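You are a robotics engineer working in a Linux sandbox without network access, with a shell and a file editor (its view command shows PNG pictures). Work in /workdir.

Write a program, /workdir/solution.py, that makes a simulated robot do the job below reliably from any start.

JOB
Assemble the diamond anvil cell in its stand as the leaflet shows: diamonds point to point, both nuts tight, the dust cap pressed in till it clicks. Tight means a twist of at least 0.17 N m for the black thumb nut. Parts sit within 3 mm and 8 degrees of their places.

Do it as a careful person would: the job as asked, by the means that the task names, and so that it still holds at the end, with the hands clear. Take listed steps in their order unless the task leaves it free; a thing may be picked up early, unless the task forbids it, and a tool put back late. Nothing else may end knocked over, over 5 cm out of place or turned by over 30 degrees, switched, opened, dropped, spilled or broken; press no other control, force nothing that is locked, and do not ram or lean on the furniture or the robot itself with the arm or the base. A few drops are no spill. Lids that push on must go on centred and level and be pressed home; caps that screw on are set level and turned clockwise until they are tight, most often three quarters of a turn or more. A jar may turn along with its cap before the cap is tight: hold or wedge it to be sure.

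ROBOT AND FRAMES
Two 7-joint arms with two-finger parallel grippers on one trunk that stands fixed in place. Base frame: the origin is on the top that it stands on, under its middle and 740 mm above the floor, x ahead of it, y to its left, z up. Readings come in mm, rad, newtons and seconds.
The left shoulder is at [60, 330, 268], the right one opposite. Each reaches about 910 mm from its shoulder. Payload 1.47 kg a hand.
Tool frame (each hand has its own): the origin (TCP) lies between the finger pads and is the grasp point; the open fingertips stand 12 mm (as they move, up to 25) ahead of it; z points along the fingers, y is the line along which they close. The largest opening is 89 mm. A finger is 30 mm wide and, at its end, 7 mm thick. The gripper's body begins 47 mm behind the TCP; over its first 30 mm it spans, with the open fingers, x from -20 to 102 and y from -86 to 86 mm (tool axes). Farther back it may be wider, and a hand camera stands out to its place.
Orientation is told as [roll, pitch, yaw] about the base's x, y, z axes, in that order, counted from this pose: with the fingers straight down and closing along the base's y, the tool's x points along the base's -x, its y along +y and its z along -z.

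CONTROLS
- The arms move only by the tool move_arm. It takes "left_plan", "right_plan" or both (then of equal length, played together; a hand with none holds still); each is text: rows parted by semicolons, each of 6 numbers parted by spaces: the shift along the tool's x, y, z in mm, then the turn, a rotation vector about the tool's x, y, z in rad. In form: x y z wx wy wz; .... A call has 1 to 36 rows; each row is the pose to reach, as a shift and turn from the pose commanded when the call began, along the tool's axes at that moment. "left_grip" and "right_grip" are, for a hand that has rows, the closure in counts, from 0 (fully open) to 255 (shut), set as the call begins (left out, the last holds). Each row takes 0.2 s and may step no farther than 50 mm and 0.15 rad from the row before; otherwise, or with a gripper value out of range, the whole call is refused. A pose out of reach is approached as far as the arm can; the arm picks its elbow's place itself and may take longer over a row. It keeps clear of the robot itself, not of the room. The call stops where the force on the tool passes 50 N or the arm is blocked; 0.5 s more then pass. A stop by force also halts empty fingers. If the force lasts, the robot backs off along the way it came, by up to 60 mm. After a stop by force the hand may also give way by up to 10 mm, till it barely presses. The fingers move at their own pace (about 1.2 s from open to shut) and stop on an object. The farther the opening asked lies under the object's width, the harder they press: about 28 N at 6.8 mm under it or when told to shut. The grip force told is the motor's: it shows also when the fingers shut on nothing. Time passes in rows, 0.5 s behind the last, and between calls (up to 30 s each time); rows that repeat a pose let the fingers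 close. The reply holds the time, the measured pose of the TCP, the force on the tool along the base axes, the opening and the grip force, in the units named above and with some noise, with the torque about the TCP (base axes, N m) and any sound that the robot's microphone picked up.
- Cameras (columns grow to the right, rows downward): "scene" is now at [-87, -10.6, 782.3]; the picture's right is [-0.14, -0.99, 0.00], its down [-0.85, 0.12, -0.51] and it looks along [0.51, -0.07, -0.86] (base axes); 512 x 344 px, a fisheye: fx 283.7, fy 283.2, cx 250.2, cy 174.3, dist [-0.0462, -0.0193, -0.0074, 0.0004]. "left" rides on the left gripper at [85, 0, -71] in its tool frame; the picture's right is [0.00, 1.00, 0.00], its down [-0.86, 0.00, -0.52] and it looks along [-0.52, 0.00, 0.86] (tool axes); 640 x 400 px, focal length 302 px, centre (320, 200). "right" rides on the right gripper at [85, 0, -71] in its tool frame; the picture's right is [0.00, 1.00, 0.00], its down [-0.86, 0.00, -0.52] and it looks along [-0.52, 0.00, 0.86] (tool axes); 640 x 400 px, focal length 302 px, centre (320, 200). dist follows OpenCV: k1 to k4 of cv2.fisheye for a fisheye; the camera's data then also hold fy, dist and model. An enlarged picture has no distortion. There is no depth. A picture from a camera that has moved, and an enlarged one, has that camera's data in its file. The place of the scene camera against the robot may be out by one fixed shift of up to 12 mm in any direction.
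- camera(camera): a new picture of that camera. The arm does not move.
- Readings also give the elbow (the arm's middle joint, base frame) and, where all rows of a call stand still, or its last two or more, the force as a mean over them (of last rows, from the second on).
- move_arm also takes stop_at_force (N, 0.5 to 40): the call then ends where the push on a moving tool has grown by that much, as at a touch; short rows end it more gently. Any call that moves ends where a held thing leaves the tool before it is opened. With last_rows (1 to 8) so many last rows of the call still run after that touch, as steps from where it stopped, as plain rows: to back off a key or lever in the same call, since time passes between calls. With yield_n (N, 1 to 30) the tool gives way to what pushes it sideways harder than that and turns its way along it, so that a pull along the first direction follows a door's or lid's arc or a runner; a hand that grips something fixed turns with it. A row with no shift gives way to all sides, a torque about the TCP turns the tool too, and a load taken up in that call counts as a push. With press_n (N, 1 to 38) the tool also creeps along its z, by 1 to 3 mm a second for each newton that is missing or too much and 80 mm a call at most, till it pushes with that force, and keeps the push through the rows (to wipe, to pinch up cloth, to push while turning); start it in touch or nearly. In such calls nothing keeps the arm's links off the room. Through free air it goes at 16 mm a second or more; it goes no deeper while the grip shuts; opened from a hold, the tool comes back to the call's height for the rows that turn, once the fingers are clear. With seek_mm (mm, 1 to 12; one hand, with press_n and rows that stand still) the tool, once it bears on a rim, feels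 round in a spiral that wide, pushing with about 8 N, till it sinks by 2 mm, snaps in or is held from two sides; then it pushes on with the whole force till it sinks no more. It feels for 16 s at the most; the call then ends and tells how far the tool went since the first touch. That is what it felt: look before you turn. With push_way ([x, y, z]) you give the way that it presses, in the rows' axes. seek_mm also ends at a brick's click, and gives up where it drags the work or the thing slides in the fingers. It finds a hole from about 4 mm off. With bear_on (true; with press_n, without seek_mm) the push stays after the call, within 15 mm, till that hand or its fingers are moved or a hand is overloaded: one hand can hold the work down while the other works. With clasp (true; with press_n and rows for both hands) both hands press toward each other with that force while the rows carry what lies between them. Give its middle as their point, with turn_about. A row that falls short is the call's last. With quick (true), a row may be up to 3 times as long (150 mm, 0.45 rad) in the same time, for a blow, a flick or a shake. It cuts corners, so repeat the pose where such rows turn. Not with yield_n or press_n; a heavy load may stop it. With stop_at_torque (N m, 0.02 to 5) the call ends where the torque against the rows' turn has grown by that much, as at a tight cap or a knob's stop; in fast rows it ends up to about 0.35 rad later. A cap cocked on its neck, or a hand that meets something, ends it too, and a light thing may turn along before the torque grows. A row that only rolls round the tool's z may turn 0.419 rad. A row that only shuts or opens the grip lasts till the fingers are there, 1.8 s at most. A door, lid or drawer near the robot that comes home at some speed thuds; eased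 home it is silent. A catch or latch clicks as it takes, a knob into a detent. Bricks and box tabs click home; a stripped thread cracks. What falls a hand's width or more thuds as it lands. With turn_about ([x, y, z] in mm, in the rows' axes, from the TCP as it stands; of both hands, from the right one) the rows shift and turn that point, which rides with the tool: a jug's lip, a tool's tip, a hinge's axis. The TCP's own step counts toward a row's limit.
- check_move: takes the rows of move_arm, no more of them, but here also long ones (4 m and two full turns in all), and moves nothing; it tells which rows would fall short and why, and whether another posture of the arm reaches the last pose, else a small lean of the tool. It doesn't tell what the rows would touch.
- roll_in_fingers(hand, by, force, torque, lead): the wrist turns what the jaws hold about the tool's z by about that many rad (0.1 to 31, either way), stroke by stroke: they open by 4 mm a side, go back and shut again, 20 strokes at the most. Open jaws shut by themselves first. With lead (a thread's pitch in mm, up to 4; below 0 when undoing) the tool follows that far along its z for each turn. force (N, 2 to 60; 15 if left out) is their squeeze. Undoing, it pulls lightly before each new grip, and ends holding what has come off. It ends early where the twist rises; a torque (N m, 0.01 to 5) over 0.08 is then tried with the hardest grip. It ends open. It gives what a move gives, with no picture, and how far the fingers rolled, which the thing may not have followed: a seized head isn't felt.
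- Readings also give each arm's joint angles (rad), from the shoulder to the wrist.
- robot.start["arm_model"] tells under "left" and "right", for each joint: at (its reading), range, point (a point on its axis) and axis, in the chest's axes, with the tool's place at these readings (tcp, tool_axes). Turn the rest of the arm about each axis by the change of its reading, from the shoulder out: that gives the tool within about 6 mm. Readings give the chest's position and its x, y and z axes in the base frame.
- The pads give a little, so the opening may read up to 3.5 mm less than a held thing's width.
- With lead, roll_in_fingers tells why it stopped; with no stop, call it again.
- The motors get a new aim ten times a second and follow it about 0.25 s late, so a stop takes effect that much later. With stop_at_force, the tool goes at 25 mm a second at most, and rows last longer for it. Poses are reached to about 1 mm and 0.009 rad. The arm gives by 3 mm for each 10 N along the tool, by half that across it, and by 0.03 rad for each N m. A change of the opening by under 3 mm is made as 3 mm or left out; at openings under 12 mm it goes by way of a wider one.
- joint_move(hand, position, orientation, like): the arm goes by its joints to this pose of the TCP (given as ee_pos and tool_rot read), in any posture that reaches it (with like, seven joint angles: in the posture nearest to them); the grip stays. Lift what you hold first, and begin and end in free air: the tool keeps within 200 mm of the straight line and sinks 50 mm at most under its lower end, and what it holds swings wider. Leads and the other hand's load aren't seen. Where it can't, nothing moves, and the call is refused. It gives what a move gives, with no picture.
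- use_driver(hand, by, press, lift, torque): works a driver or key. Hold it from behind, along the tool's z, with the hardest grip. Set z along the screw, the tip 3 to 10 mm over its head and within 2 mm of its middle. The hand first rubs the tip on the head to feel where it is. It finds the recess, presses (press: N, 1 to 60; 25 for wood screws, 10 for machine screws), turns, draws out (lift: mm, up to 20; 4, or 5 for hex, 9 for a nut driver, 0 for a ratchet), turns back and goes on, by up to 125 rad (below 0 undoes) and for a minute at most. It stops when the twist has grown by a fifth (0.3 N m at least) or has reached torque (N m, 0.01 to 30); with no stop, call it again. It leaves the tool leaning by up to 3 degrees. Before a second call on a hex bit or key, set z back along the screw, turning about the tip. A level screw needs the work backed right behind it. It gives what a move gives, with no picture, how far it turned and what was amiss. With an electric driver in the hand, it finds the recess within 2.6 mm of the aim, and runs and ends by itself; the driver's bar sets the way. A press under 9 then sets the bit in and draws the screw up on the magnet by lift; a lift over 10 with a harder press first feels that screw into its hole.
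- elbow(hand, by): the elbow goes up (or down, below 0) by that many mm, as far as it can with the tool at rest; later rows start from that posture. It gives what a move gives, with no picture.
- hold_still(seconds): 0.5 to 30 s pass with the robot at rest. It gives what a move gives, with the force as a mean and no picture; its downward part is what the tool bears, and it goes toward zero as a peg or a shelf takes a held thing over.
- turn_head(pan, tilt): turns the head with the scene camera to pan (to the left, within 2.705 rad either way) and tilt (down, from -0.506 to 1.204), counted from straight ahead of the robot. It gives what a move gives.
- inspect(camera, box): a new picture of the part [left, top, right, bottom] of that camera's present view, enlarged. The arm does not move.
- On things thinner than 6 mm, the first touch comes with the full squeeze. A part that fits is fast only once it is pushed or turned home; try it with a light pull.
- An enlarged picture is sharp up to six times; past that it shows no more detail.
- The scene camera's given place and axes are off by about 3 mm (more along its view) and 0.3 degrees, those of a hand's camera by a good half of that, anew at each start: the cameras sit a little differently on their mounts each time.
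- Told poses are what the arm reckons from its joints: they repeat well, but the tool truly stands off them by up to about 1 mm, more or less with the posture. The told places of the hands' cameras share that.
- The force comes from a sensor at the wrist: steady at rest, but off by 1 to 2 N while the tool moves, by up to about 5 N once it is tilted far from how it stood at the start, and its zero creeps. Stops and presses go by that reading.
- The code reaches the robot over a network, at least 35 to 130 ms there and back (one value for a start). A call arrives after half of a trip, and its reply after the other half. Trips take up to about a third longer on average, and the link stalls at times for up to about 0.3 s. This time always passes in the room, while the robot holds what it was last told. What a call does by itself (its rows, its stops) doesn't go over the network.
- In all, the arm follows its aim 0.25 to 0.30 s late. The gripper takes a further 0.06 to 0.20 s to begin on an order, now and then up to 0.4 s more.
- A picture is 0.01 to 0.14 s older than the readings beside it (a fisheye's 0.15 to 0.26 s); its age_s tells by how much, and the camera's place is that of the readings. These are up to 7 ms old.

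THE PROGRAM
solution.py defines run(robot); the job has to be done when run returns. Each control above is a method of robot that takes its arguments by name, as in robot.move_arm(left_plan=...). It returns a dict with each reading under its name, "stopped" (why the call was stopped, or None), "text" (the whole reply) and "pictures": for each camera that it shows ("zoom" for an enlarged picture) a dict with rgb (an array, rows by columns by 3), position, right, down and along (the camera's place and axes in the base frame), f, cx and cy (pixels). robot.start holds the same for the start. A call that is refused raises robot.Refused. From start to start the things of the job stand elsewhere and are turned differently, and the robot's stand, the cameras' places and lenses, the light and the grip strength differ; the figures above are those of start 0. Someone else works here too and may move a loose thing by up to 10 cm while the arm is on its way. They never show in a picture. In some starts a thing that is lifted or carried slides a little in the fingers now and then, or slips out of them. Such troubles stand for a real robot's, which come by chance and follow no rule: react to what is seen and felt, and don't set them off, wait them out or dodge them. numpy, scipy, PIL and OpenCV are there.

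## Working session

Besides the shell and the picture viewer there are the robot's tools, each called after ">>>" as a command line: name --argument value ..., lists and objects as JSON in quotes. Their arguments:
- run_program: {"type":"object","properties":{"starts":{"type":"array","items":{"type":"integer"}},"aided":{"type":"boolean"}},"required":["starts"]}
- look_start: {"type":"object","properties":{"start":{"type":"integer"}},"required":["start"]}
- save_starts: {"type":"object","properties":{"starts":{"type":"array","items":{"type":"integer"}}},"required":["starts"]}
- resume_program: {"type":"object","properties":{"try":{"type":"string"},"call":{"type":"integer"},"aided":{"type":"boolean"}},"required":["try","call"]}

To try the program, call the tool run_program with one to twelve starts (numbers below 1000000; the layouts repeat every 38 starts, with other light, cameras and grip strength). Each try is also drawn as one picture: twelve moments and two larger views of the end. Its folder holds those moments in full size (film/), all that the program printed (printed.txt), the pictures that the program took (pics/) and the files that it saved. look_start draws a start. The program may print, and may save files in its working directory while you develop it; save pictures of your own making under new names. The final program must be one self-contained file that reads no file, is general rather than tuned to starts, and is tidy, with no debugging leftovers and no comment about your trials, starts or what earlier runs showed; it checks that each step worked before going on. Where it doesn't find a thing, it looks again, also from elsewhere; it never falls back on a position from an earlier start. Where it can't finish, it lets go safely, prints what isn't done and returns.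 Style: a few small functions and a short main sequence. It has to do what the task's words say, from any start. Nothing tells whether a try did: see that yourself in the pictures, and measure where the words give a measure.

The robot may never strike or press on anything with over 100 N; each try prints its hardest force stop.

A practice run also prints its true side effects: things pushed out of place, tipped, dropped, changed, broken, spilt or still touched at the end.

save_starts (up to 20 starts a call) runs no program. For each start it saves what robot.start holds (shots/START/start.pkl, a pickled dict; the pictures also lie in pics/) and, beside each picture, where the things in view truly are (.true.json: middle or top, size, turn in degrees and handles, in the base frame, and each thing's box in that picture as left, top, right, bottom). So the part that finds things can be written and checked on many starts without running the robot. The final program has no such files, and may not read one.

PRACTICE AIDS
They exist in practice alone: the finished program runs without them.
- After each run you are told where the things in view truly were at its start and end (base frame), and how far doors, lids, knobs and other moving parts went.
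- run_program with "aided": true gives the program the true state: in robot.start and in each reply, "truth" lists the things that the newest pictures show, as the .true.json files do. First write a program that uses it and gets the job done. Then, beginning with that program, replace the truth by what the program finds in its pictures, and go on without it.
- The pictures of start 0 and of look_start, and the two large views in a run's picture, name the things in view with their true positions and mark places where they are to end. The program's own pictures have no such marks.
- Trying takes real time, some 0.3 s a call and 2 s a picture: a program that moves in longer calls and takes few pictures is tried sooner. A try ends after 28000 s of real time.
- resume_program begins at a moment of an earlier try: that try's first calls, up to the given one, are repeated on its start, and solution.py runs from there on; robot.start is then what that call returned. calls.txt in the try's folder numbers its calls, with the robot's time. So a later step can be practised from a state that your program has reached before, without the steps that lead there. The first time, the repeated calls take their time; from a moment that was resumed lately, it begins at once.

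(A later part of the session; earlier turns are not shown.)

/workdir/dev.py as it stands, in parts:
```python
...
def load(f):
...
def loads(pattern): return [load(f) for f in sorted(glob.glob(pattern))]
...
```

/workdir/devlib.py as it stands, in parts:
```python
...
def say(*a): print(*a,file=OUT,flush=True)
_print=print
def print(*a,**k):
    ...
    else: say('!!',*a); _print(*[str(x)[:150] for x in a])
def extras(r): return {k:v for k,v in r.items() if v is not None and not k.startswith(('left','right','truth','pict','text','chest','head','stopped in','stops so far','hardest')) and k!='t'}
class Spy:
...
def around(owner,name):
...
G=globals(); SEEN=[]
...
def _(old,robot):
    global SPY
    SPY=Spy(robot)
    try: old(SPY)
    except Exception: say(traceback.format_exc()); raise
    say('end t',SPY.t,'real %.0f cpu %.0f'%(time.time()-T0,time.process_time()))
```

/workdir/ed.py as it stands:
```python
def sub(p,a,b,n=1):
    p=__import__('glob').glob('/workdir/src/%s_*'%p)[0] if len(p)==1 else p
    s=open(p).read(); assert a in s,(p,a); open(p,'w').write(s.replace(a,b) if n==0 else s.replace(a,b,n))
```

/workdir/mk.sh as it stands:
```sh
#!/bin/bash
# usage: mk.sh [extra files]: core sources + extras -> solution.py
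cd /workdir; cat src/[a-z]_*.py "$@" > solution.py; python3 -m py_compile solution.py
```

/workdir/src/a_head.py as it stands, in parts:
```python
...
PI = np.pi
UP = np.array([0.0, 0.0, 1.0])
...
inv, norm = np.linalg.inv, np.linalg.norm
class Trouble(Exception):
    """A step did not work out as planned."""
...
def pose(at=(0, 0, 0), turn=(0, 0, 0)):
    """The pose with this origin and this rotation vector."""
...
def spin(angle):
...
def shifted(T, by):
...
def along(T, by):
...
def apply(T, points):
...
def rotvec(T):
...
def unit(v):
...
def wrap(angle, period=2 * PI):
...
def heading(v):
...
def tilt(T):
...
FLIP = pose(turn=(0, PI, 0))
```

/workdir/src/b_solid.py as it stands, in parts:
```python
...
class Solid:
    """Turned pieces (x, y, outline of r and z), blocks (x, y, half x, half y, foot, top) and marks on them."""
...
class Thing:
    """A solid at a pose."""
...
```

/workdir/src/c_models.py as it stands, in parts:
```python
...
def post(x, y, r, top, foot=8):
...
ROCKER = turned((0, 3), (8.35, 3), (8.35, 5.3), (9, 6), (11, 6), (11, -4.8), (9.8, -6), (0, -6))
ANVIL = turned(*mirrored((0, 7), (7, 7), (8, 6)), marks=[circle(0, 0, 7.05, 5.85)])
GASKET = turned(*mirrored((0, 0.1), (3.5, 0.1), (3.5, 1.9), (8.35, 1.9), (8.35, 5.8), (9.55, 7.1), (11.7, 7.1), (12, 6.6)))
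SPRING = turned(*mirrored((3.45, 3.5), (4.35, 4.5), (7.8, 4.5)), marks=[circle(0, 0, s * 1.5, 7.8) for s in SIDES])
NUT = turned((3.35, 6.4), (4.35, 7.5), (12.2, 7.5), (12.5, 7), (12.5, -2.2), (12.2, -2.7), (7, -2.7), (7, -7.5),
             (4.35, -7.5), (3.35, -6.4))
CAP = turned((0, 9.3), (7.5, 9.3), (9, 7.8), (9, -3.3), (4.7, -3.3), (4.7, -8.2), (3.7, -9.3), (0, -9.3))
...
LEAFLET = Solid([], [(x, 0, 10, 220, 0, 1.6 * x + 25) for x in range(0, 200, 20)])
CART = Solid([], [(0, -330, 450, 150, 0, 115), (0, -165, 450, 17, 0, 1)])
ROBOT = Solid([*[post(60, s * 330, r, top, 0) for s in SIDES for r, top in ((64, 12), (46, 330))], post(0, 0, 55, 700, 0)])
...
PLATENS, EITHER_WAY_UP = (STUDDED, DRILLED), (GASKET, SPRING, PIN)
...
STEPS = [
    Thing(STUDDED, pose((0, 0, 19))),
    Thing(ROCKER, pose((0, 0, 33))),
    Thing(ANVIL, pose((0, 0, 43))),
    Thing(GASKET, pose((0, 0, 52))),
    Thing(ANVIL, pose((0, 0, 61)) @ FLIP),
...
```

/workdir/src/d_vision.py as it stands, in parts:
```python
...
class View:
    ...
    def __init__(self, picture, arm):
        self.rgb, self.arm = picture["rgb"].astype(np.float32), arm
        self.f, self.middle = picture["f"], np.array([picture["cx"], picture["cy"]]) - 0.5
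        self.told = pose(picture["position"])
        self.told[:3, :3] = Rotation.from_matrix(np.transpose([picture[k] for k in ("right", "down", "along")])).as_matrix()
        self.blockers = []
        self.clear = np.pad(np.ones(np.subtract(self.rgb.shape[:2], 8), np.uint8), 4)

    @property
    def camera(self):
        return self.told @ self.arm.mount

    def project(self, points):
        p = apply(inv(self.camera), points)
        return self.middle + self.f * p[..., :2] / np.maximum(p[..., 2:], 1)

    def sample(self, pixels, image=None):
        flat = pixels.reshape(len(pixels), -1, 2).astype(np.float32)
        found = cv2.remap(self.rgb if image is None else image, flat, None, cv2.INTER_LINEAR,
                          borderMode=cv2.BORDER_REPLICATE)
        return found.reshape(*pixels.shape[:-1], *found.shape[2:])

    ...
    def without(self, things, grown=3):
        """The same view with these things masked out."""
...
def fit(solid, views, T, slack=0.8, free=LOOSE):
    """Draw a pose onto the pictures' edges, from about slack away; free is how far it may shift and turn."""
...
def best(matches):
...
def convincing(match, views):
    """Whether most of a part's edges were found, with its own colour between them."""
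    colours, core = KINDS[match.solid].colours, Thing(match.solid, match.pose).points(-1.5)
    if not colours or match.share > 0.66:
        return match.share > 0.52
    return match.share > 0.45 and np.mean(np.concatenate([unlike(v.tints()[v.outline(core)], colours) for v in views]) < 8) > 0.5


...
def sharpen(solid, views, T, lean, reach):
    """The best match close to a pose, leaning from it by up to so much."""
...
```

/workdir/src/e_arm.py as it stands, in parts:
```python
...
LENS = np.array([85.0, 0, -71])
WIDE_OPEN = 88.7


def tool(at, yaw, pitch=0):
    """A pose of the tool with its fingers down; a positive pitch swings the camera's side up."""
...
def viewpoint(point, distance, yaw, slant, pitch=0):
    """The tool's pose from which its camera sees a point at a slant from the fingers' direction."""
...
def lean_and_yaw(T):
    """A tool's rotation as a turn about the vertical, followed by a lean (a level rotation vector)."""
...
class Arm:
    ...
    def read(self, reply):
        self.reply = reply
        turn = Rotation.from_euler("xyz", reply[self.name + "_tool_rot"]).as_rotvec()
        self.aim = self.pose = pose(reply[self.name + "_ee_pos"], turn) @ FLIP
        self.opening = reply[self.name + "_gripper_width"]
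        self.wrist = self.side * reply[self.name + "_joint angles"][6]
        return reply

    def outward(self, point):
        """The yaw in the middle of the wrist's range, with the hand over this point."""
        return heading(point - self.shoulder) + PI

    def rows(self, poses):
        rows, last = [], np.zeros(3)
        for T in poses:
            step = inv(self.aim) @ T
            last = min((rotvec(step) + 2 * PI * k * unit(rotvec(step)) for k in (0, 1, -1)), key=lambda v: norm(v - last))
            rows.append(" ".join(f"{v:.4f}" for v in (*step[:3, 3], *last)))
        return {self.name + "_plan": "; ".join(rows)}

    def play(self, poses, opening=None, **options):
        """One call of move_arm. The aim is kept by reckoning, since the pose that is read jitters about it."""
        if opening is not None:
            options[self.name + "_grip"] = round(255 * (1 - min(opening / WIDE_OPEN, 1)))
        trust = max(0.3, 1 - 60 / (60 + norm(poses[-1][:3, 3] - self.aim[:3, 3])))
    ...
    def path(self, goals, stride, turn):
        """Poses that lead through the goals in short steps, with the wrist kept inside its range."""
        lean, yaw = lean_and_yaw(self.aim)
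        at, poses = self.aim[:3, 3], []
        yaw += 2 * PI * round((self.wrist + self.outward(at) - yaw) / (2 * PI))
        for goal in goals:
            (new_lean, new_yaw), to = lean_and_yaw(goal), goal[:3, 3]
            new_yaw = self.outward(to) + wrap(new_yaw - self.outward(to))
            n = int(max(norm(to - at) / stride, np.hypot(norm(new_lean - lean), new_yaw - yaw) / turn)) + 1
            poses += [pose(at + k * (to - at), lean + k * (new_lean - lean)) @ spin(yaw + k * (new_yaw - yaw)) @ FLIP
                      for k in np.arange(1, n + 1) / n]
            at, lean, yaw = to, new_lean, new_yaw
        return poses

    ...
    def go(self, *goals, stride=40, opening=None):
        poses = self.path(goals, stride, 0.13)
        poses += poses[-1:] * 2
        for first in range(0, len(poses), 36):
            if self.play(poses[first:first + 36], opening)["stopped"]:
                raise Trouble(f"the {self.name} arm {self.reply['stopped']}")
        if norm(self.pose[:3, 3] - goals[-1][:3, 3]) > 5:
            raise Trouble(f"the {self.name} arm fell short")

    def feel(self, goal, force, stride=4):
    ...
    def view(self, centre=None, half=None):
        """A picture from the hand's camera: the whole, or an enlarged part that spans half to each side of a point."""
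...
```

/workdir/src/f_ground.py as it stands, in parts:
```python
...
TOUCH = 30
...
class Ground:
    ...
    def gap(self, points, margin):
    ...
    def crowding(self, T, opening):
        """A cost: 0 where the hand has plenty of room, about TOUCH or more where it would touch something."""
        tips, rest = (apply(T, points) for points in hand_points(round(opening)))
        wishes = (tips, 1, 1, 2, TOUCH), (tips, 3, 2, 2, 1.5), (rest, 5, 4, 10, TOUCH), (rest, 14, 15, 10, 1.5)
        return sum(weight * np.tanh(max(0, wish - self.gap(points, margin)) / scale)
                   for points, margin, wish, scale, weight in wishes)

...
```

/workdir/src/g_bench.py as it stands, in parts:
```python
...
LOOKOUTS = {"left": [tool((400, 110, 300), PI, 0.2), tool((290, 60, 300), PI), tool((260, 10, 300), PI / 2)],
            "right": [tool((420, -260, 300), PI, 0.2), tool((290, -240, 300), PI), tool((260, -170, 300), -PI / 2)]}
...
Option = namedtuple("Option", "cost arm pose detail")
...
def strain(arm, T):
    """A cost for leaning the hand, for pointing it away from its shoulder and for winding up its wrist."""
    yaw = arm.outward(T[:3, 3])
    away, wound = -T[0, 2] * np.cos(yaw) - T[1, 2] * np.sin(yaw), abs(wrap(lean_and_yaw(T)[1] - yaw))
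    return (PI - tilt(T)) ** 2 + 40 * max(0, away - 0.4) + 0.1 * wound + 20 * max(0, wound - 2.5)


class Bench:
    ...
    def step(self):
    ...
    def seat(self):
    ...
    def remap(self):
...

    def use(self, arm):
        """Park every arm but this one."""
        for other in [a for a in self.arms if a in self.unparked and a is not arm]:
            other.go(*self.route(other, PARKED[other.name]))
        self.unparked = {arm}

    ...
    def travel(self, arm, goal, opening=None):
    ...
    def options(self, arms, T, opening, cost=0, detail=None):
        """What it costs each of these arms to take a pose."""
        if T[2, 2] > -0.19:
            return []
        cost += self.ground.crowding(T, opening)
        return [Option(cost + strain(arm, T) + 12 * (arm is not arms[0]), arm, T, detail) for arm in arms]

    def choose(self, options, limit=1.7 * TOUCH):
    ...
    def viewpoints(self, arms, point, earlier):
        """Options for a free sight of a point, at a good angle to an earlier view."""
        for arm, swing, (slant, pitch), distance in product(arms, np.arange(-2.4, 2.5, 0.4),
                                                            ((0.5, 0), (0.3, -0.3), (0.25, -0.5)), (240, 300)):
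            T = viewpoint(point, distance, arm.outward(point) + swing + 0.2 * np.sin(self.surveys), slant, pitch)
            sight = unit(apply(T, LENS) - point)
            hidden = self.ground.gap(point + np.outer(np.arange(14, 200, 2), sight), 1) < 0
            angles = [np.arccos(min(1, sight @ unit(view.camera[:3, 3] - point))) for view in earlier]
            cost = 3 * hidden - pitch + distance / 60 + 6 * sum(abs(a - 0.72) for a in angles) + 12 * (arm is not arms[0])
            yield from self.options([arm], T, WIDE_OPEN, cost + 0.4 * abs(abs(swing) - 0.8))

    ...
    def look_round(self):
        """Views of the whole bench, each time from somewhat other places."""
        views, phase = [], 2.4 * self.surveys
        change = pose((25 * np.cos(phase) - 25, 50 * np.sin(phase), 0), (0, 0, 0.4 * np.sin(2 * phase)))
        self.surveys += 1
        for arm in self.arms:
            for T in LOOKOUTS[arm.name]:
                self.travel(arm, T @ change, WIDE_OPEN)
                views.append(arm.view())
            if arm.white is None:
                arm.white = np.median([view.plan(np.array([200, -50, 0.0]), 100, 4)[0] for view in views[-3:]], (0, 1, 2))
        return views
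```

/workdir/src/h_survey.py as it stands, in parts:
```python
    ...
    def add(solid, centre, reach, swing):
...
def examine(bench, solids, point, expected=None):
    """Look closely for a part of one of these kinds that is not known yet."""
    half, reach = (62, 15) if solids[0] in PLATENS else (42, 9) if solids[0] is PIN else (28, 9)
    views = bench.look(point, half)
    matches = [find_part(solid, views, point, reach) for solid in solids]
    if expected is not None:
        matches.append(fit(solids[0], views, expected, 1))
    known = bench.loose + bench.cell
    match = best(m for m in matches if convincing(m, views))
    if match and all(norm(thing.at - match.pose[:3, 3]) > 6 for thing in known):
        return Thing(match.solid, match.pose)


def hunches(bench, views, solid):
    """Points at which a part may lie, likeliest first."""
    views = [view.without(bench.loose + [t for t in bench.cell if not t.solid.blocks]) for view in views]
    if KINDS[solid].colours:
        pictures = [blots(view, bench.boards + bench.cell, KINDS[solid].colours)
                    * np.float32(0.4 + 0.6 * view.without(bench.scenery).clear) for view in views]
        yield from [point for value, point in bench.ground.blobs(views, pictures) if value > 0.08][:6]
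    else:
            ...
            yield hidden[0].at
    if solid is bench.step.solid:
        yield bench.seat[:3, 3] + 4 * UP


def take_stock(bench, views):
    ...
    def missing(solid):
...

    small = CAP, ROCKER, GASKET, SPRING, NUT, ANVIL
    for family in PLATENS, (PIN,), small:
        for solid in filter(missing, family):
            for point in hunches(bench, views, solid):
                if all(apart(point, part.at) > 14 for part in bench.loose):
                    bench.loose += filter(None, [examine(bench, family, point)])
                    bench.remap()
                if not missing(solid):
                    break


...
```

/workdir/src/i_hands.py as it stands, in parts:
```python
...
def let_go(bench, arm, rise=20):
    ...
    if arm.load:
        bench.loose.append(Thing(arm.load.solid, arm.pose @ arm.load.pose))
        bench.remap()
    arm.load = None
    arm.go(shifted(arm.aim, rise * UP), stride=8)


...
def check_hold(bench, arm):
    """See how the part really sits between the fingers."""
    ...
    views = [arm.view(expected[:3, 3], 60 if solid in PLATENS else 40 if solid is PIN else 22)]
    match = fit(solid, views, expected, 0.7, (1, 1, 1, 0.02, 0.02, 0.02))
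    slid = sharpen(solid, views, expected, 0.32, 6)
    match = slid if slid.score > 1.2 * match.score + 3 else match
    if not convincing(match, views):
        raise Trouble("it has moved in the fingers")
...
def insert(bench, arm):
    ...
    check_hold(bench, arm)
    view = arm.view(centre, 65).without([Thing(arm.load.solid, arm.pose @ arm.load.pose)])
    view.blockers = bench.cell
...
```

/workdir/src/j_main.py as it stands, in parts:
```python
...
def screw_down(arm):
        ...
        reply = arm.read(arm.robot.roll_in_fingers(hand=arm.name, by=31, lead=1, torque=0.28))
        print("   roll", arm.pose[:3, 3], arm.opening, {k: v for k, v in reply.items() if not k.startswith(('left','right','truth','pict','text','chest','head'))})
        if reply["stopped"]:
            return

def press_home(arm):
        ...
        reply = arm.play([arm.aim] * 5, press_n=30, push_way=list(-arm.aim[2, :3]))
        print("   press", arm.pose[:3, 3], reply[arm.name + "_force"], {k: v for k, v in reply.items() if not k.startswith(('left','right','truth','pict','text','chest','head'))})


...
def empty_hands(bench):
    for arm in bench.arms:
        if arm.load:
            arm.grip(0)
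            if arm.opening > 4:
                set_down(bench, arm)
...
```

View /workdir/v/a.png

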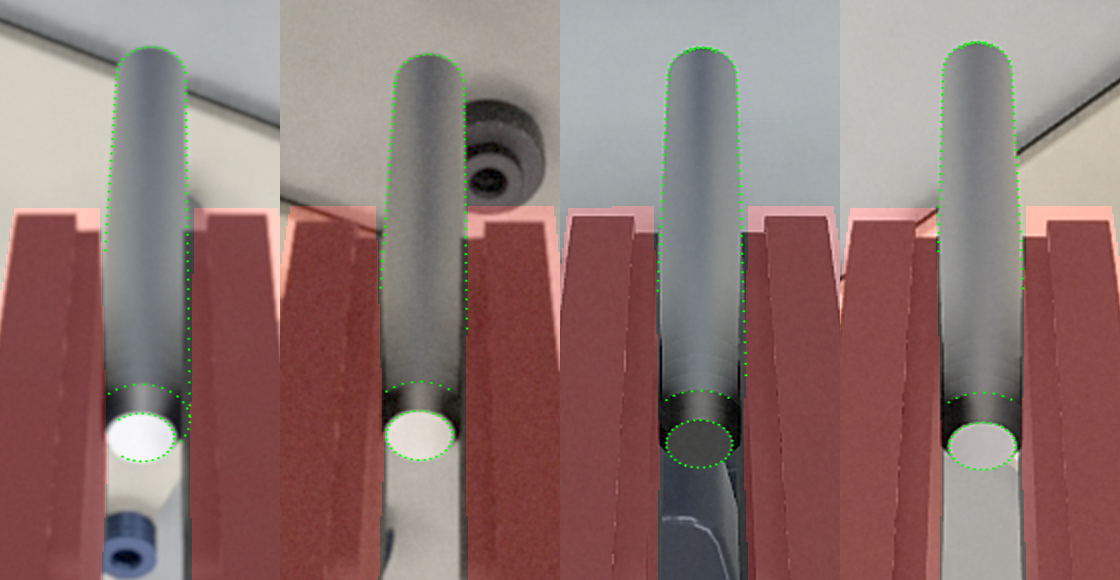

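```bash
cd /workdir && export OMP_NUM_THREADS=1 OPENBLAS_NUM_THREADS=1 && python3 - <<'EOF'
from ed import sub
sub('c','CART = Solid([], [','CART = Solid([post(-88.7, -186.4, 13.5, 162, 0)], [')
# posture
sub('e','''WIDE_OPEN = 88.7
''','''WIDE_OPEN = 88.7
UPPER_ARM, FOREARM, FOREARM_CRANK, HAND_LENGTH, WRIST_OFFSET = 297.7, 351.2, 0.2225, 247, 76
Posture = namedtuple("Posture", "wrist elbow bend easy_yaw")
''')
sub('e','''        self.wrist = self.side * reply[self.name + "_joint angles"][6]
''','''        self.winding = self.side * reply[self.name + "_joint angles"][6]
''')
sub('e','''    def outward(self, point):
        """The yaw in the middle of the wrist's range, with the hand over this point."""
        return heading(point - self.shoulder) + PI
''','''    def outward(self, point):
        """The yaw that turns the camera's side away from the shoulder, with the hand over this point."""
        return heading(point - self.shoulder) + PI

    def posture(self, T):
        """The arm with its elbow at the highest: also the wrist's bend, and the yaw in the middle of its range."""
        back = self.shoulder - along(T, -HAND_LENGTH)[:3, 3]
        for _ in range(4):
            aside = unit(back - back @ T[:3, 2] * T[:3, 2])
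            wrist = along(T, -HAND_LENGTH)[:3, 3] + WRIST_OFFSET * aside
            span, inward = norm(self.shoulder - wrist), unit(self.shoulder - wrist)
            rise = np.arccos(min(1, (span ** 2 + FOREARM ** 2 - UPPER_ARM ** 2) / (2 * span * FOREARM)))
            to_elbow, back = (np.cos(a) * inward + np.sin(a) * unit(UP - inward[2] * inward) for a in (rise, rise + FOREARM_CRANK))
        easy_yaw = heading(apply(pose(turn=-lean_and_yaw(T)[0]), aside))
        return Posture(wrist, wrist + FOREARM * to_elbow, np.arctan2(back @ aside, -back @ T[:3, 2]), easy_yaw)
''')
sub('e','''round((self.wrist + self.outward(at) - yaw) / (2 * PI))''','''round((self.winding + self.posture(self.aim).easy_yaw - yaw) / (2 * PI))''')
sub('e','''            new_yaw = self.outward(to) + wrap(new_yaw - self.outward(to))
''','''            new_yaw += 2 * PI * round((self.posture(goal).easy_yaw - new_yaw) / (2 * PI))
''')
sub('e','''        for first in range(0, len(poses), 36):
            if self.play(poses[first:first + 36], opening)["stopped"]:
''','''        batch = 36 if all(T[2, 2] < -0.85 for T in poses) else 8
        for first in range(0, len(poses), batch):
            if self.reply[self.name + "_elbow"][2] < self.posture(self.pose).elbow[2] - 15:
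                self.robot.elbow(hand=self.name, by=300)
            if self.play(poses[first:first + batch], opening)["stopped"]:
''')
sub('g','''    """A cost for leaning the hand, for pointing it away from its shoulder and for winding up its wrist."""
    yaw = arm.outward(T[:3, 3])
    away, wound = -T[0, 2] * np.cos(yaw) - T[1, 2] * np.sin(yaw), abs(wrap(lean_and_yaw(T)[1] - yaw))
    return (PI - tilt(T)) ** 2 + 40 * max(0, away - 0.4) + 0.1 * wound + 20 * max(0, wound - 2.5)
''','''    """A cost for leaning the hand, for nearing the ends of the joints and for reaching across the trunk."""
    wrist, _, bend, easy_yaw = arm.posture(T)
    span, wound = norm(wrist - arm.shoulder), abs(wrap(lean_and_yaw(T)[1] - easy_yaw))
    from_trunk = norm(np.linspace(arm.shoulder, wrist, 8)[:, :2], axis=1).min()
    excess = (215 - span) / 8, (span - 620) / 3, (140 - from_trunk) / 5, 30 * (0.35 - bend), 20 * (wound - 2.5)
    return (PI - tilt(T)) ** 2 + 0.1 * wound + np.maximum(excess, 0).sum()
''')
sub('g','''        cost += self.ground.crowding(T, opening)
        return [''','''        cost += self.ground.crowding(T, opening)
        return [''')
EOF
cat > t18.py <<'EOF'
from dev import *
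a=Arm.__new__(Arm); a.shoulder=np.array([60,-330,268]); 
c=np.array([374,-76,25.]); p=np.array([238,-404,37.])
Ts=LOOKOUTS['right']+[viewpoint(c, d, a.outward(c) + s, sl) for s,d,sl in ((-2.6, 210, 0.3),(2.6, 210, 0.5))]+[viewpoint(p,240,a.outward(p)+s,.5) for s in (-.8,.8)]
def mk(at,lean,yaw): return pose(at,np.radians([*lean,0]))@spin(np.radians(yaw))@FLIP
Ts+=[mk((199.4,-198.1,36.8),(-11.3,-43.8),144),mk((194.9,-196.8,34.5),(-15.1,-22.6),-128),mk((155.7,-198.1,33.9),(-13.8,-5.8),113),mk((216.5,-109.4,26.7),(-72.4,-19.4),105),mk((186.8,108.5,28.5),(35,60.6),-30),mk((133.9,-148.2,31.6),(-4.9,-36.7),172),mk((153.7,-213.4,38.8),(-12.5,8.3),-124),mk((153.7,-193.4,31),(0,0),-124),mk((237,-11,21),(-40.8,-15.8),108),mk((167.7,-88.8,18),(12.8,-38.2),-162)]
for T in Ts:
    P=a.posture(T); print(T[:3,3],P.wrist.round(),P.elbow.round(),'span %.0f bend %.2f q7 %.2f strain %.1f'%(norm(P.wrist-a.shoulder),P.bend,-wrap(lean_and_yaw(T)[1]-P.easy_yaw),strain(a,T)))
t=time.time()
for i in range(200): strain(a,T)
print((time.time()-t)*5,'ms')
EOF
python3 t18.py
```

```text
[ 420. -260.  300.] [ 298. -278.  527.] [ -44. -353.  546.] span 356 bend 1.10 q7 0.24 strain 0.1
[ 290. -240.  300.] [ 219. -268.  547.] [-106. -395.  507.] span 327 bend 1.46 q7 0.37 strain 0.0
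[ 260. -170.  300.] [ 201. -217.  547.] [ -72. -436.  513.] span 332 bend 1.45 q7 -0.90 strain 0.1
[381.85 -54.44 154.62] [ 324. -104.  402.] [  87. -307.  564.] span 372 bend 0.87 q7 2.63 strain 2.8
[358.47 -78.17 138.29] [ 300. -127.  385.] [  70. -322.  565.] span 336 bend 0.81 q7 -2.58 strain 1.8
[ 249.06 -431.95  176.62] [ 182. -396.  424.] [-123. -231.  481.] span 209 bend 1.18 q7 0.70 strain 0.9
[ 265.62 -392.13  176.62] [ 193. -370.  424.] [-139. -270.  481.] span 209 bend 1.18 q7 -0.70 strain 0.9
[ 199.4 -198.1   36.8] [  70. -195.  260.] [  57. -374.  562.] span 135 bend 0.89 q7 3.12 strain 23.3
[ 194.9 -196.8   34.5] [ 115. -204.  280.] [  27. -405.  554.] span 138 bend 0.70 q7 0.92 strain 9.9
[ 155.7 -198.1   33.9] [ 116. -212.  289.] [  13. -429.  545.] span 132 bend 0.73 q7 2.55 strain 11.7
[ 216.5 -109.4   26.7] [147.  99. 163.] [107. -99. 450.] span 450 bend 1.66 q7 2.97 strain 14.5
[186.8 108.5  28.5] [353. -20. 179.] [ 213. -168.  466.] span 435 bend 1.34 q7 -2.75 strain 6.8
[ 133.9 -148.2   31.6] [  36. -170.  270.] [  64. -359.  564.] span 162 bend 0.81 q7 2.68 strain 10.9
[ 153.7 -213.4   38.8] [ 145. -219.  297.] [  -6. -416.  545.] span 143 bend 0.82 q7 -0.04 strain 9.1
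[ 153.7 -193.4   31. ] [ 111. -256.  278.] [ -39. -474.  509.] span 90 bend 0.63 q7 -0.01 strain 15.6
[237. -11.  21.] [171.  91. 249.] [ 108. -148.  499.] span 436 bend 1.25 q7 2.86 strain 8.1
[167.7 -88.8  18. ] [  76. -149.  252.] [  62. -308.  565.] span 183 bend 0.64 q7 2.78 strain 10.4
0.2853667736053467 ms
```

```bash
cd /workdir && export OMP_NUM_THREADS=1 OPENBLAS_NUM_THREADS=1 && python3 - <<'EOF'
from ed import sub
sub('g','excess = (215 - span) / 8, (span - 620) / 3, (140 - from_trunk) / 5,','excess = (200 - span) / 12, 140 - span, (span - 620) / 3, (130 - from_trunk) / 5,')
sub('f','''        wishes = (tips, 1, 1, 2, TOUCH), (tips, 3, 2, 2, 1.5), (rest, 5, 4, 10, TOUCH), (rest, 14, 15, 10, 1.5)
''','''        if self.gap(tips, 0) < -12 or self.gap(rest, 3) < 0:
            return np.inf
        wishes = (tips, 1, 1, 2, TOUCH), (tips, 3, 2, 2, 1.5), (rest, 5, 4, 10, TOUCH), (rest, 14, 15, 10, 1.5)
''')
sub('f','''about TOUCH or more where it would touch something."""''','''about TOUCH where it might graze something."""''')
sub('g','''        if T[2, 2] > -0.19:
            return []
        cost += self.ground.crowding(T, opening)
        return [Option(cost + strain(arm, T) + 12 * (arm is not arms[0]), arm, T, detail) for arm in arms]
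''','''        cost += self.ground.crowding(T, opening) if T[2, 2] < -0.19 else np.inf
        return [Option(cost + strain(arm, T) + 10 * (arm is not arms[0]), arm, T, detail) for arm in arms if cost < np.inf]
''')
sub('g','''sum(abs(a - 0.72) for a in angles) + 12 * (arm''','''sum(abs(a - 0.72) for a in angles) + 10 * (arm''')
# in-hand
sub('i','''    match = fit(solid, views, expected, 0.7, (1, 1, 1, 0.02, 0.02, 0.02))
    slid = sharpen(solid, views, expected, 0.32, 6)
    match = slid if slid.score > 1.2 * match.score + 3 else match
''','''    matches = [fit(solid, views, shifted(expected, -slide * UP), 0.7, (0.5, 0.5, 1, 0.01, 0.01, 0.01)) for slide in range(10)]
    match = max([*matches, sharpen(solid, views, expected, 0.32, 6)],
                key=lambda m: m.score - norm((m.pose - expected)[:3, 3]) - 60 * tilt(inv(expected) @ m.pose))
''')
# examine
sub('h','''    known = bench.loose + bench.cell
    match = best(m for m in matches if convincing(m, views))
    if match and all(norm(thing.at - match.pose[:3, 3]) > 6 for thing in known):
        return Thing(match.solid, match.pose)
''','''    match = best(m for m in matches if convincing(m, views))
    if match and not any(t.solid is match.solid and norm(t.at - match.pose[:3, 3]) < 6 for t in bench.loose + bench.cell):
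        return Thing(match.solid, match.pose)
''')
sub('d','''    if not colours or match.share > 0.66:
''','''    if core[:, 2].min() < -2 or match.score < len(views) * (70 if match.solid in PLATENS else 12):
        return False
    if not colours or match.share > 0.66:
''')
sub('h','''    if solid is bench.step.solid:
        yield bench.seat[:3, 3] + 4 * UP
''','')
sub('h','''    small = CAP, ROCKER, GASKET, SPRING, NUT, ANVIL
''','''    small = CAP, ROCKER, GASKET, SPRING, NUT, ANVIL
    if bench.loose + bench.done and missing(bench.step.solid):
        bench.add(examine(bench, [bench.step.solid], bench.seat[:3, 3] + 4 * UP, bench.seat))
''')
sub('h','''                    bench.loose += filter(None, [examine(bench, family, point)])
                    bench.remap()
''','''                    bench.add(examine(bench, family, point))
''')
sub('g','''    def use(self, arm):''','''    def add(self, part):
        self.loose += [part] if part else []
        self.remap()

    def use(self, arm):''')
sub('i','''        bench.loose.append(Thing(arm.load.solid, arm.pose @ arm.load.pose))
        bench.remap()
''','''        bench.add(Thing(arm.load.solid, arm.pose @ arm.load.pose))
''')
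sub('g','''                self.travel(arm, T @ change, WIDE_OPEN)
                views.append(arm.view())
''','''                self.travel(arm, T @ change, None if arm.load else WIDE_OPEN)
                views.append(arm.view().without(arm.held))
''')
sub('e','''    def outward(self, point):''','''    @property
    def held(self):
        """What the hand holds, in the base frame: one thing or none."""
        return [Thing(self.load.solid, self.pose @ self.load.pose)] if self.load else []

    def outward(self, point):''')
sub('i','''    if arm.load:
        bench.add(Thing(arm.load.solid, arm.pose @ arm.load.pose))
''','''    bench.add(*arm.held)
''')
sub('g','def add(self, part):','def add(self, part=None):')
sub('i','.without([Thing(arm.load.solid, arm.pose @ arm.load.pose)])','.without(arm.held)')
EOF
cat > t19.py <<'EOF'
from dev import *
for d in loads('runs/017*/k_*held.pkl'):
    v=d['views'][0]; s=globals()[d['solid']]
    arm=NS(load=Thing(s,d['before']),pose=d['hand'],view=lambda *a:v)
    t=time.time(); check_hold(None,arm); b=arm.load.pose; a=d['before']
    print(d['file'][9:24],d['solid'],(b-a)[:3,3],np.degrees(rotvec(b@inv(a))),'%.1fs'%(time.time()-t))
EOF
python3 t19.py | grep -E 'PIN|GASK'
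```

```text
start1/k_031_he GASKET [-0.24 -0.13  0.29] [ 0.34 -0.01  0.68] 0.3s
start1/k_039_he PIN [ 0.01 -0.1  -0.26] [ 0.17  0.12 -0.  ] 0.1s
start1/k_043_he PIN [ 0.45 -0.1  -0.58] [-0.24 -0.31 -0.  ] 0.1s
start15/k_028_h GASKET [-0.43  0.13  0.3 ] [-0.01 -0.22 -0.  ] 0.3s
start15/k_036_h PIN [ 0.07 -0.21  0.9 ] [-0.3   0.41 -0.  ] 0.1s
start15/k_046_h PIN [ 0.14 -0.09 -0.08] [-0.4   1.17  0.  ] 0.1s
start15/k_056_h PIN [ 0.26 -0.25  0.19] [-0.33  0.29 -0.  ] 0.1s
start17/k_038_h GASKET [ 0.15 -0.24 -0.01] [-0.03 -0.14  0.19] 0.3s
start17/k_046_h PIN [ 0.02 -0.06  0.11] [0.12 0.24 0.  ] 0.1s
start17/k_050_h PIN [-0.13 -0.29  0.34] [0.56 0.2  0.  ] 0.1s
start2/k_031_he GASKET [ 0.12 -0.24 -0.13] [-0.32  0.12  0.09] 0.2s
start2/k_039_he PIN [0.23 0.09 0.31] [-0.63  0.18 -0.  ] 0.1s
start2/k_043_he PIN [-0.01 -0.31  0.27] [0.24 0.56 0.  ] 0.1s
```

```bash
cd /workdir && cat > res.py <<'EOF'
STATE='/workdir/runs/017_start17/state_0514.pkl'
@around(Bench,'__init__')
def _(old,bench,robot):
    r=robot.camera(camera='left'); r['pictures'].update(robot.camera(camera='right')['pictures']); robot.start={**robot.hold_still(seconds=0.5),'pictures':r['pictures']}
    old(bench,robot); d=pickle.load(open(STATE,'rb')); un=lambda l:[Thing(G[n],T) for n,T in l]
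    bench.boards,bench.scenery,bench.loose,bench.done,bench.stand=un(d['boards']),un(d['scenery']),un(d['loose']),STEPS[:d['done']],d['stand']
    for a,(m,w) in zip(bench.arms,d['arms']): a.mount,a.white=m,w
    bench.surveys=1; bench.remap()
FIRST=[1]
@around(G,'survey')
def _(old,bench):
    if FIRST: FIRST.clear()
    else: old(bench)
EOF
python3 - <<'EOF'
from ed import sub
sub('devlib.py',"def extras(r): return {k:v for k,v in r.items() if v is not None and not k.startswith(('left','right','truth',","def extras(r): return {k:v for k,v in r.items() if v is not None and 'joints allow' not in k and not k.startswith(('left_','right_','truth',")
sub('j','''        print("   roll", arm.pose[:3, 3], arm.opening, {k: v for k, v in reply.items() if not k.startswith(('left','right','truth','pict','text','chest','head'))})
        if reply["stopped"]:
''','''        if reply["stopped"] or reply["strokes"] < 6:
''')
sub('j','''        print("   press", arm.pose[:3, 3], reply[arm.name + "_force"], {k: v for k, v in reply.items() if not k.startswith(('left','right','truth','pict','text','chest','head'))})
''','')
EOF
grep -h -i -E "roll|strokes" runs/014*/printed.txt | head -5 | cut -c1-400; ./mk.sh devlib.py res.py
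```

```text
fingers rolled: 17.279
strokes: 7
fingers rolled: 18.151
strokes: 7
```

>>> resume_program --try "017_start17" --call 514 --aided true

```text
start 17: the program crashed; ended at 1015 s after 64 calls; force stops 1, the hardest at 62 N; side effects: none; picture: runs/020_start17/film.png
truly, at the start (base frame, mm): blue loading stand middle [374.0, -76.0, 13.0], turned -75.0 degrees; diamond anvil middle [337.0, -160.0, 8.0], turned 175.0 degrees; studded platen middle [386.0, 89.0, 46.0], turned 140.0 degrees; drilled platen middle [226.0, 173.0, 11.0], turned -76.0 degrees; copper gasket ring middle [263.0, -249.0, 15.0], turned 40.0 degrees; guide pin middle [382.0, -213.0, 38.0], turned 86.0 degrees; blue spring stack middle [421.0, -319.0, 7.0], turned -95.0 degrees; guide pin middle [379.0, -261.0, 38.0], turned 86.0 degrees; blue spring stack middle [428.0, -228.0, 5.0], turned 122.0 degrees; black thumb nut middle [376.0, -309.0, 16.0], turned 86.0 degrees; black thumb nut middle [389.0, -393.0, 11.0], turned -156.0 degrees; anvil cell leaflet middle [575.0, -45.0, 133.0], turned -92.0 degrees; sponge middle [511.0, -620.0, 126.0]; platen board middle [340.0, 109.0, 4.0], turned -94.0 degrees; lint-free cloth middle [318.0, -605.0, 111.0], its own corners [[408.0, -675.0, 111.0], [388.0, -519.0, 112.0], [232.0, -536.0, 113.0], [252.0, -692.0, 111.0]], 100% lying open; anvil board middle [313.0, -280.0, 11.0], turned -94.0 degrees
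truly, at the end (base frame, mm): blue loading stand middle [374.0, -76.0, 13.0], turned -75.0 degrees; studded platen middle [374.0, -76.0, 57.0], turned 105.0 degrees; drilled platen middle [374.0, -76.0, 71.0], turned -75.0 degrees; diamond anvil middle [374.0, -77.0, 60.0], turned -178.0 degrees; blue spring stack middle [421.0, -319.0, 7.0], turned -95.0 degrees; guide pin middle [354.0, -65.0, 52.0], turned 124.0 degrees; blue spring stack middle [428.0, -228.0, 5.0], turned 122.0 degrees; black thumb nut middle [376.0, -309.0, 16.0], turned 86.0 degrees; black thumb nut middle [389.0, -393.0, 11.0], turned -156.0 degrees; red dust cap middle [240.0, -399.0, 9.0], turned 172.0 degrees; lint-free cloth middle [318.0, -605.0, 111.0], its own corners [[408.0, -675.0, 111.0], [388.0, -519.0, 112.0], [232.0, -536.0, 113.0], [252.0, -692.0, 111.0]], 100% lying open; sponge middle [511.0, -620.0, 126.0]; platen board middle [340.0, 109.0, 4.0], turned -94.0 degrees; lint-free cloth middle [304.0, -804.0, 111.0], its own corners [[385.0, -885.0, 114.0], [385.0, -727.0, 111.0], [227.0, -726.0, 112.0], [228.0, -883.0, 111.0]], 100% lying open; sponge middle [620.0, -627.0, 126.0]; anvil board middle [313.0, -280.0, 11.0], turned -94.0 degrees
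drilled platen: 7.0388 is not a number from -6.98132 to 6.98132
drilled platen: row 1 steps farther than a row can; nothing moved
drilled platen: row 1 steps farther than a row can; nothing moved
drilled platen: row 1 steps farther than a row can; nothing moved
drilled platen: the left arm fell short
drilled platen: the left arm fell short
drilled platen: the left arm fell short
Traceback (most recent call last):
  File "solution.py", line 1230, in <lambda>
    new=lambda *a,**k:f(old,*a,**k)
                      ~^^^^^^^^^^^^
  File "solution.py", line 1276, in _
    try: old(SPY)
         ~~~^^^^^
  File "solution.py", line 1188, in run
    bench.use(None)
    ~~~~~~~~~^^^^^^
  File "solution.py", line 776, in use
    other.go(*self.route(other, PARKED[other.name]))
    ~~~~~~~~^^^^^^^^^^^^^^^^^^^^^^^^^^^^^^^^^^^^^^^^
  File "solution.py", line 631, in go
    raise Trouble(f"the {self.name} arm fell short")
<run_path>.Trouble: the left arm fell short
```

```bash
cd /workdir; sed -i 's/; the commanded.\*\/\//; the commanded[^'"'"']*\/\//' lg; W=330 ./lg 020_start17 '==' | head -120
```

```text
== step 7 DRILLED call 3 t 894.9 real 809 cpu 1
 no: (row 8: joint 3, 7 at its end (1 is at the shoulder); short by 32.0 mm and 0.436 r
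 (4 no)
!! drilled platen: 7.0388 is not a number from -6.98132 to 6.98132
 #9 elbow {'hand': 'right', 'by': 300} [330.3, -500.1, 319.7] F [0.5, 0.2, 0.0] w 88.4 {'right hand out of reach, approached as far as the arm can': 'row 1'}
 #11 elbow {'hand': 'left', 'by': 300} [329.9, 329.8, 279.5] F [0.3, 0.4, 0.0] w 54.1 {'left hand out of reach, approached as far as the arm can': 'row 1'}
 #12  [345.9, 178.8, 286.2] F [0.0, 0.4, -0.1] w 88.8 {'left hand out of reach, approached as far as the arm can': 'row 33 (row 33: joint 2, 7 at its end (1 is at the shoulder); short by 5.0 mm and 0.14 rad)'}
 #13 elbow {'hand': 'left', 'by': 300} [345.8, 178.8, 286.2] F [0.2, 0.4, -0.2] w 88.8 {'left hand out of reach, approached as far as the arm can': 'row 1'}
!! drilled platen: row 1 steps farther than a row can; nothing moved
 #14 elbow {'hand': 'left', 'by': 300} [345.8, 178.8, 286.2] F [0.0, 0.5, -0.2] w 88.8 {'left hand out of reach, approached as far as the arm can': 'row 1'}
 #16 elbow {'hand': 'left', 'by': 300} [346.3, 179.3, 286.1] F [0.1, 0.5, -0.3] w 88.8 {'left hand out of reach, approached as far as the arm can': 'row 1'}
 #19 elbow {'hand': 'left', 'by': 300} [378.2, 160.0, 294.9] F [-0.1, 0.4, -0.4] w 88.8 {'left hand out of reach, approached as far as the arm can': 'row 1'}
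 #22 elbow {'hand': 'left', 'by': 300} [267.3, 109.6, 300.2] F [0.0, 0.9, -0.3] w 88.8 {'left hand out of reach, approached as far as the arm can': 'row 1'}
 #25 elbow {'hand': 'left', 'by': 300} [309.9, 33.3, 299.9] F [0.1, 0.5, -0.4] w 88.8 {'left hand out of reach, approached as far as the arm can': 'row 1'}
 #27 elbow {'hand': 'right', 'by': 300} [330.2, -500.1, 319.7] F [0.4, 0.0, 0.2] w 88.4 {'right hand out of reach, approached as far as the arm can': 'row 1'}
 #28  [363.8, -357.9, 307.9] F [0.5, 0.1, 0.0] w 88.4 {'right hand out of reach, approached as far as the arm can': 'row 26 (row 26: joint 1, 7 at its end (1 is at the shoulder); short by 9.0 mm and 0.157 rad)'}
!! drilled platen: row 1 steps farther than a row can; nothing moved
 #30 elbow {'hand': 'left', 'by': 300} [330.1, 330.0, 279.6] F [0.0, 0.6, 0.0] w 88.8 {'left hand out of reach, approached as far as the arm can': 'row 1'}
 #31  [369.8, 160.4, 291.7] F [0.1, 0.4, -0.5] w 88.8 {'left hand out of reach, approached as far as the arm can': 'row 32 (row 32: joint 2, 7 at its end (1 is at the shoulder); short by 6.0 mm and 0.122 rad)'}
 #32 elbow {'hand': 'left', 'by': 300} [369.8, 160.4, 291.9] F [0.1, 0.6, -0.5] w 88.8 {'left hand out of reach, approached as far as the arm can': 'row 1'}
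!! drilled platen: row 1 steps farther than a row can; nothing moved
 #33 elbow {'hand': 'left', 'by': 300} [369.8, 160.4, 291.8] F [0.0, 0.4, -0.4] w 88.8 {'left hand out of reach, approached as far as the arm can': 'row 1'}
 #35 elbow {'hand': 'left', 'by': 300} [369.8, 161.1, 291.9] F [0.1, 0.5, -0.3] w 88.8 {'left hand out of reach, approached as far as the arm can': 'row 1'}
 #38 elbow {'hand': 'left', 'by': 300} [351.3, 119.4, 290.4] F [0.2, 0.4, -0.5] w 88.8 {'left hand out of reach, approached as far as the arm can': 'row 1'}
 #41 elbow {'hand': 'left', 'by': 300} [240.4, 68.9, 299.7] F [0.5, 0.5, -0.4] w 88.8 {'left hand out of reach, approached as far as the arm can': 'row 1'}
 #42  [243.6, 67.2, 299.3] F [0.4, 0.5, -0.5] w 88.8 {'left hand out of reach, approached as far as the arm can': "row 4 (row 4: the arm would meet the robot's body; short by 3.0 mm and 0.157 rad)"}
!! drilled platen: the left arm fell short
 #43 elbow {'hand': 'left', 'by': 300} [243.6, 67.3, 299.3] F [0.2, 0.7, -0.5] w 88.8 {'left hand out of reach, approached as far as the arm can': 'row 1'}
 #46 elbow {'hand': 'left', 'by': 300} [396.4, 137.1, 299.2] F [0.0, 0.5, -0.6] w 88.8 {'left hand out of reach, approached as far as the arm can': 'row 1'}
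 #49 elbow {'hand': 'left', 'by': 300} [286.0, 86.6, 300.1] F [0.2, 0.7, -0.5] w 88.8 {'left hand out of reach, approached as far as the arm can': 'row 1'}
 #50  [287.1, 25.0, 300.2] F [0.3, 0.6, -0.5] w 88.8 {'left hand out of reach, approached as far as the arm can': "row 13 (row 13: the arm would meet the robot's body; short by 6.0 mm and 0.122 rad)"}
!! drilled platen: the left arm fell short
 #51 elbow {'hand': 'left', 'by': 300} [287.1, 25.1, 300.1] F [0.2, 0.6, -0.5] w 88.8 {'left hand out of reach, approached as far as the arm can': 'row 1'}
 #54 elbow {'hand': 'left', 'by': 300} [368.8, 61.6, 293.6] F [-0.1, 0.6, -0.5] w 88.8 {'left hand out of reach, approached as far as the arm can': 'row 1'}
 #57 elbow {'hand': 'left', 'by': 300} [258.8, 12.1, 300.3] F [0.2, 0.4, -0.4] w 88.8 {'left hand out of reach, approached as far as the arm can': 'row 1'}
 #58  [237.6, 25.3, 299.8] F [0.4, 0.5, -0.4] w 88.8 {'left hand out of reach, approached as far as the arm can': "row 8 (row 8: the arm would meet the robot's body; short by 5.0 mm and 0.14 rad)"}
!! drilled platen: the left arm fell short
 #59 elbow {'hand': 'left', 'by': 300} [237.6, 25.2, 299.9] F [0.1, 0.4, -0.2] w 88.8 {'left hand out of reach, approached as far as the arm can': 'row 1'}
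 #60  [237.6, 25.2, 299.9] F [0.3, 0.5, -0.3] w 88.8 {'left hand out of reach, approached as far as the arm can': "row 2 (row 2: the arm would meet the robot's body; short by 40.0 mm and 0.07 rad)"}
Traceback (most recent call last):
 File "solution.py", line 1276, in _
 try: old(SPY)
 ~~~^^^^^
 File "solution.py", line 1188, in run
 bench.use(None)
 ~~~~~~~~~^^^^^^
 File "solution.py", line 776, in use
 other.go(*self.route(other, PARKED[other.name]))
 ~~~~~~~~^^^^^^^^^^^^^^^^^^^^^^^^^^^^^^^^^^^^^^^^
 File "solution.py", line 631, in go
 raise Trouble(f"the {self.name} arm fell short")
<run_path>.Trouble: the left arm fell short
```

```bash
cd /workdir && python3 - <<'EOF'
from ed import sub
sub('e','heading(apply(pose(turn=-lean_and_yaw(T)[0]), aside))','heading(apply(pose(turn=-lean_and_yaw(T)[0]), -aside)) + PI')
sub('e','''        batch = 36 if all(T[2, 2] < -0.85 for T in poses) else 8
        for first in range(0, len(poses), batch):
''','''        size = 36 if all(T[2, 2] < -0.85 for T in poses) else 8
        for batch in [poses[first:first + size] for first in range(0, len(poses), size)]:
''')
sub('e','''            if self.play(poses[first:first + batch], opening)["stopped"]:
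''','''            if self.play(batch, opening)["stopped"]:
''')
sub('e','''        if norm(self.pose[:3, 3] - goals[-1][:3, 3]) > 5:
            raise Trouble(f"the {self.name} arm fell short")
''','''            if norm((self.pose - batch[-1])[:3, 3]) > 5 or norm(rotvec(inv(self.pose) @ batch[-1])) > 0.05:
                raise Trouble(f"the {self.name} arm fell short")
''')
sub('devlib.py',"def extras(r): return {k:v for k,v in r.items() if v is not None and","def extras(r): return {k:v for k,v in r.items() if v is not None and v!='row 1' and")
sub('devlib.py',"    except Exception: say(traceback.format_exc()); raise","    except Exception: say(traceback.format_exc()); _print('CRASH')")
EOF
./mk.sh devlib.py res.py
```

```text
(no output)
```

>>> resume_program --try "017_start17" --call 514 --aided true

```text
start 17: the program ran to its end; ended at 1907 s after 407 calls; force stops 0; side effects: none; picture: runs/021_start17/film.png
truly, at the start (base frame, mm): blue loading stand middle [374.0, -76.0, 13.0], turned -75.0 degrees; diamond anvil middle [337.0, -160.0, 8.0], turned 175.0 degrees; studded platen middle [386.0, 89.0, 46.0], turned 140.0 degrees; drilled platen middle [226.0, 173.0, 11.0], turned -76.0 degrees; copper gasket ring middle [263.0, -249.0, 15.0], turned 40.0 degrees; guide pin middle [382.0, -213.0, 38.0], turned 86.0 degrees; blue spring stack middle [421.0, -319.0, 7.0], turned -95.0 degrees; guide pin middle [379.0, -261.0, 38.0], turned 86.0 degrees; blue spring stack middle [428.0, -228.0, 5.0], turned 122.0 degrees; black thumb nut middle [376.0, -309.0, 16.0], turned 86.0 degrees; black thumb nut middle [389.0, -393.0, 11.0], turned -156.0 degrees; anvil cell leaflet middle [575.0, -45.0, 133.0], turned -92.0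 degrees; sponge middle [511.0, -620.0, 126.0]; platen board middle [340.0, 109.0, 4.0], turned -94.0 degrees; lint-free cloth middle [318.0, -605.0, 111.0], its own corners [[408.0, -675.0, 111.0], [388.0, -519.0, 112.0], [232.0, -536.0, 113.0], [252.0, -692.0, 111.0]], 100% lying open; anvil board middle [313.0, -280.0, 11.0], turned -94.0 degrees
truly, at the end (base frame, mm): blue loading stand middle [374.0, -76.0, 13.0], turned -75.0 degrees; brass rocker middle [265.0, -118.0, 27.0], turned 120.0 degrees; diamond anvil middle [255.0, -123.0, 28.0], turned -61.0 degrees; studded platen middle [244.0, -130.0, 28.0], turned 120.0 degrees; drilled platen middle [231.0, -138.0, 28.0], turned -52.0 degrees; copper gasket ring middle [248.0, -127.0, 27.0], turned 121.0 degrees; guide pin middle [256.0, -141.0, 45.0], turned 120.0 degrees; blue spring stack middle [143.0, -142.0, 5.0], turned 83.0 degrees; blue spring stack middle [243.0, -170.0, 31.0], turned -46.0 degrees; black thumb nut middle [232.0, -177.0, 31.0], turned 121.0 degrees; black thumb nut middle [171.0, -227.0, 8.0], turned 150.0 degrees; red dust cap middle [240.0, -399.0, 9.0], turned 172.0 degrees; lint-free cloth middle [318.0, -605.0, 111.0], its own corners [[408.0, -675.0, 111.0], [388.0, -519.0, 112.0], [232.0, -536.0, 113.0], [252.0, -692.0, 111.0]], 100% lying open; sponge middle [511.0, -620.0, 126.0]; blue lab t-shirt middle [543.0, 318.0, 48.0], its own corners (two of the hem, then the upper outer ends) [[541.0, 413.0, 8.0], [561.0, 307.0, 6.0], [419.0, 407.0, 16.0], [607.0, 383.0, 5.0]], the middle of its top edge [503.0, 210.0, 8.0], 12% lying open; laundry basket middle [520.0, 312.0, 45.0], turned 176.0 degrees
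thumb nut: the right arm stopped in row 4 (right hand): the held thing left the tool; the commanded pose is now the measured one
thumb nut: the fingers met something on the way down
thumb nut: the fingers met something on the way down
Not done: thumb nut
Not done: thumb nut
Not done: dust cap
```

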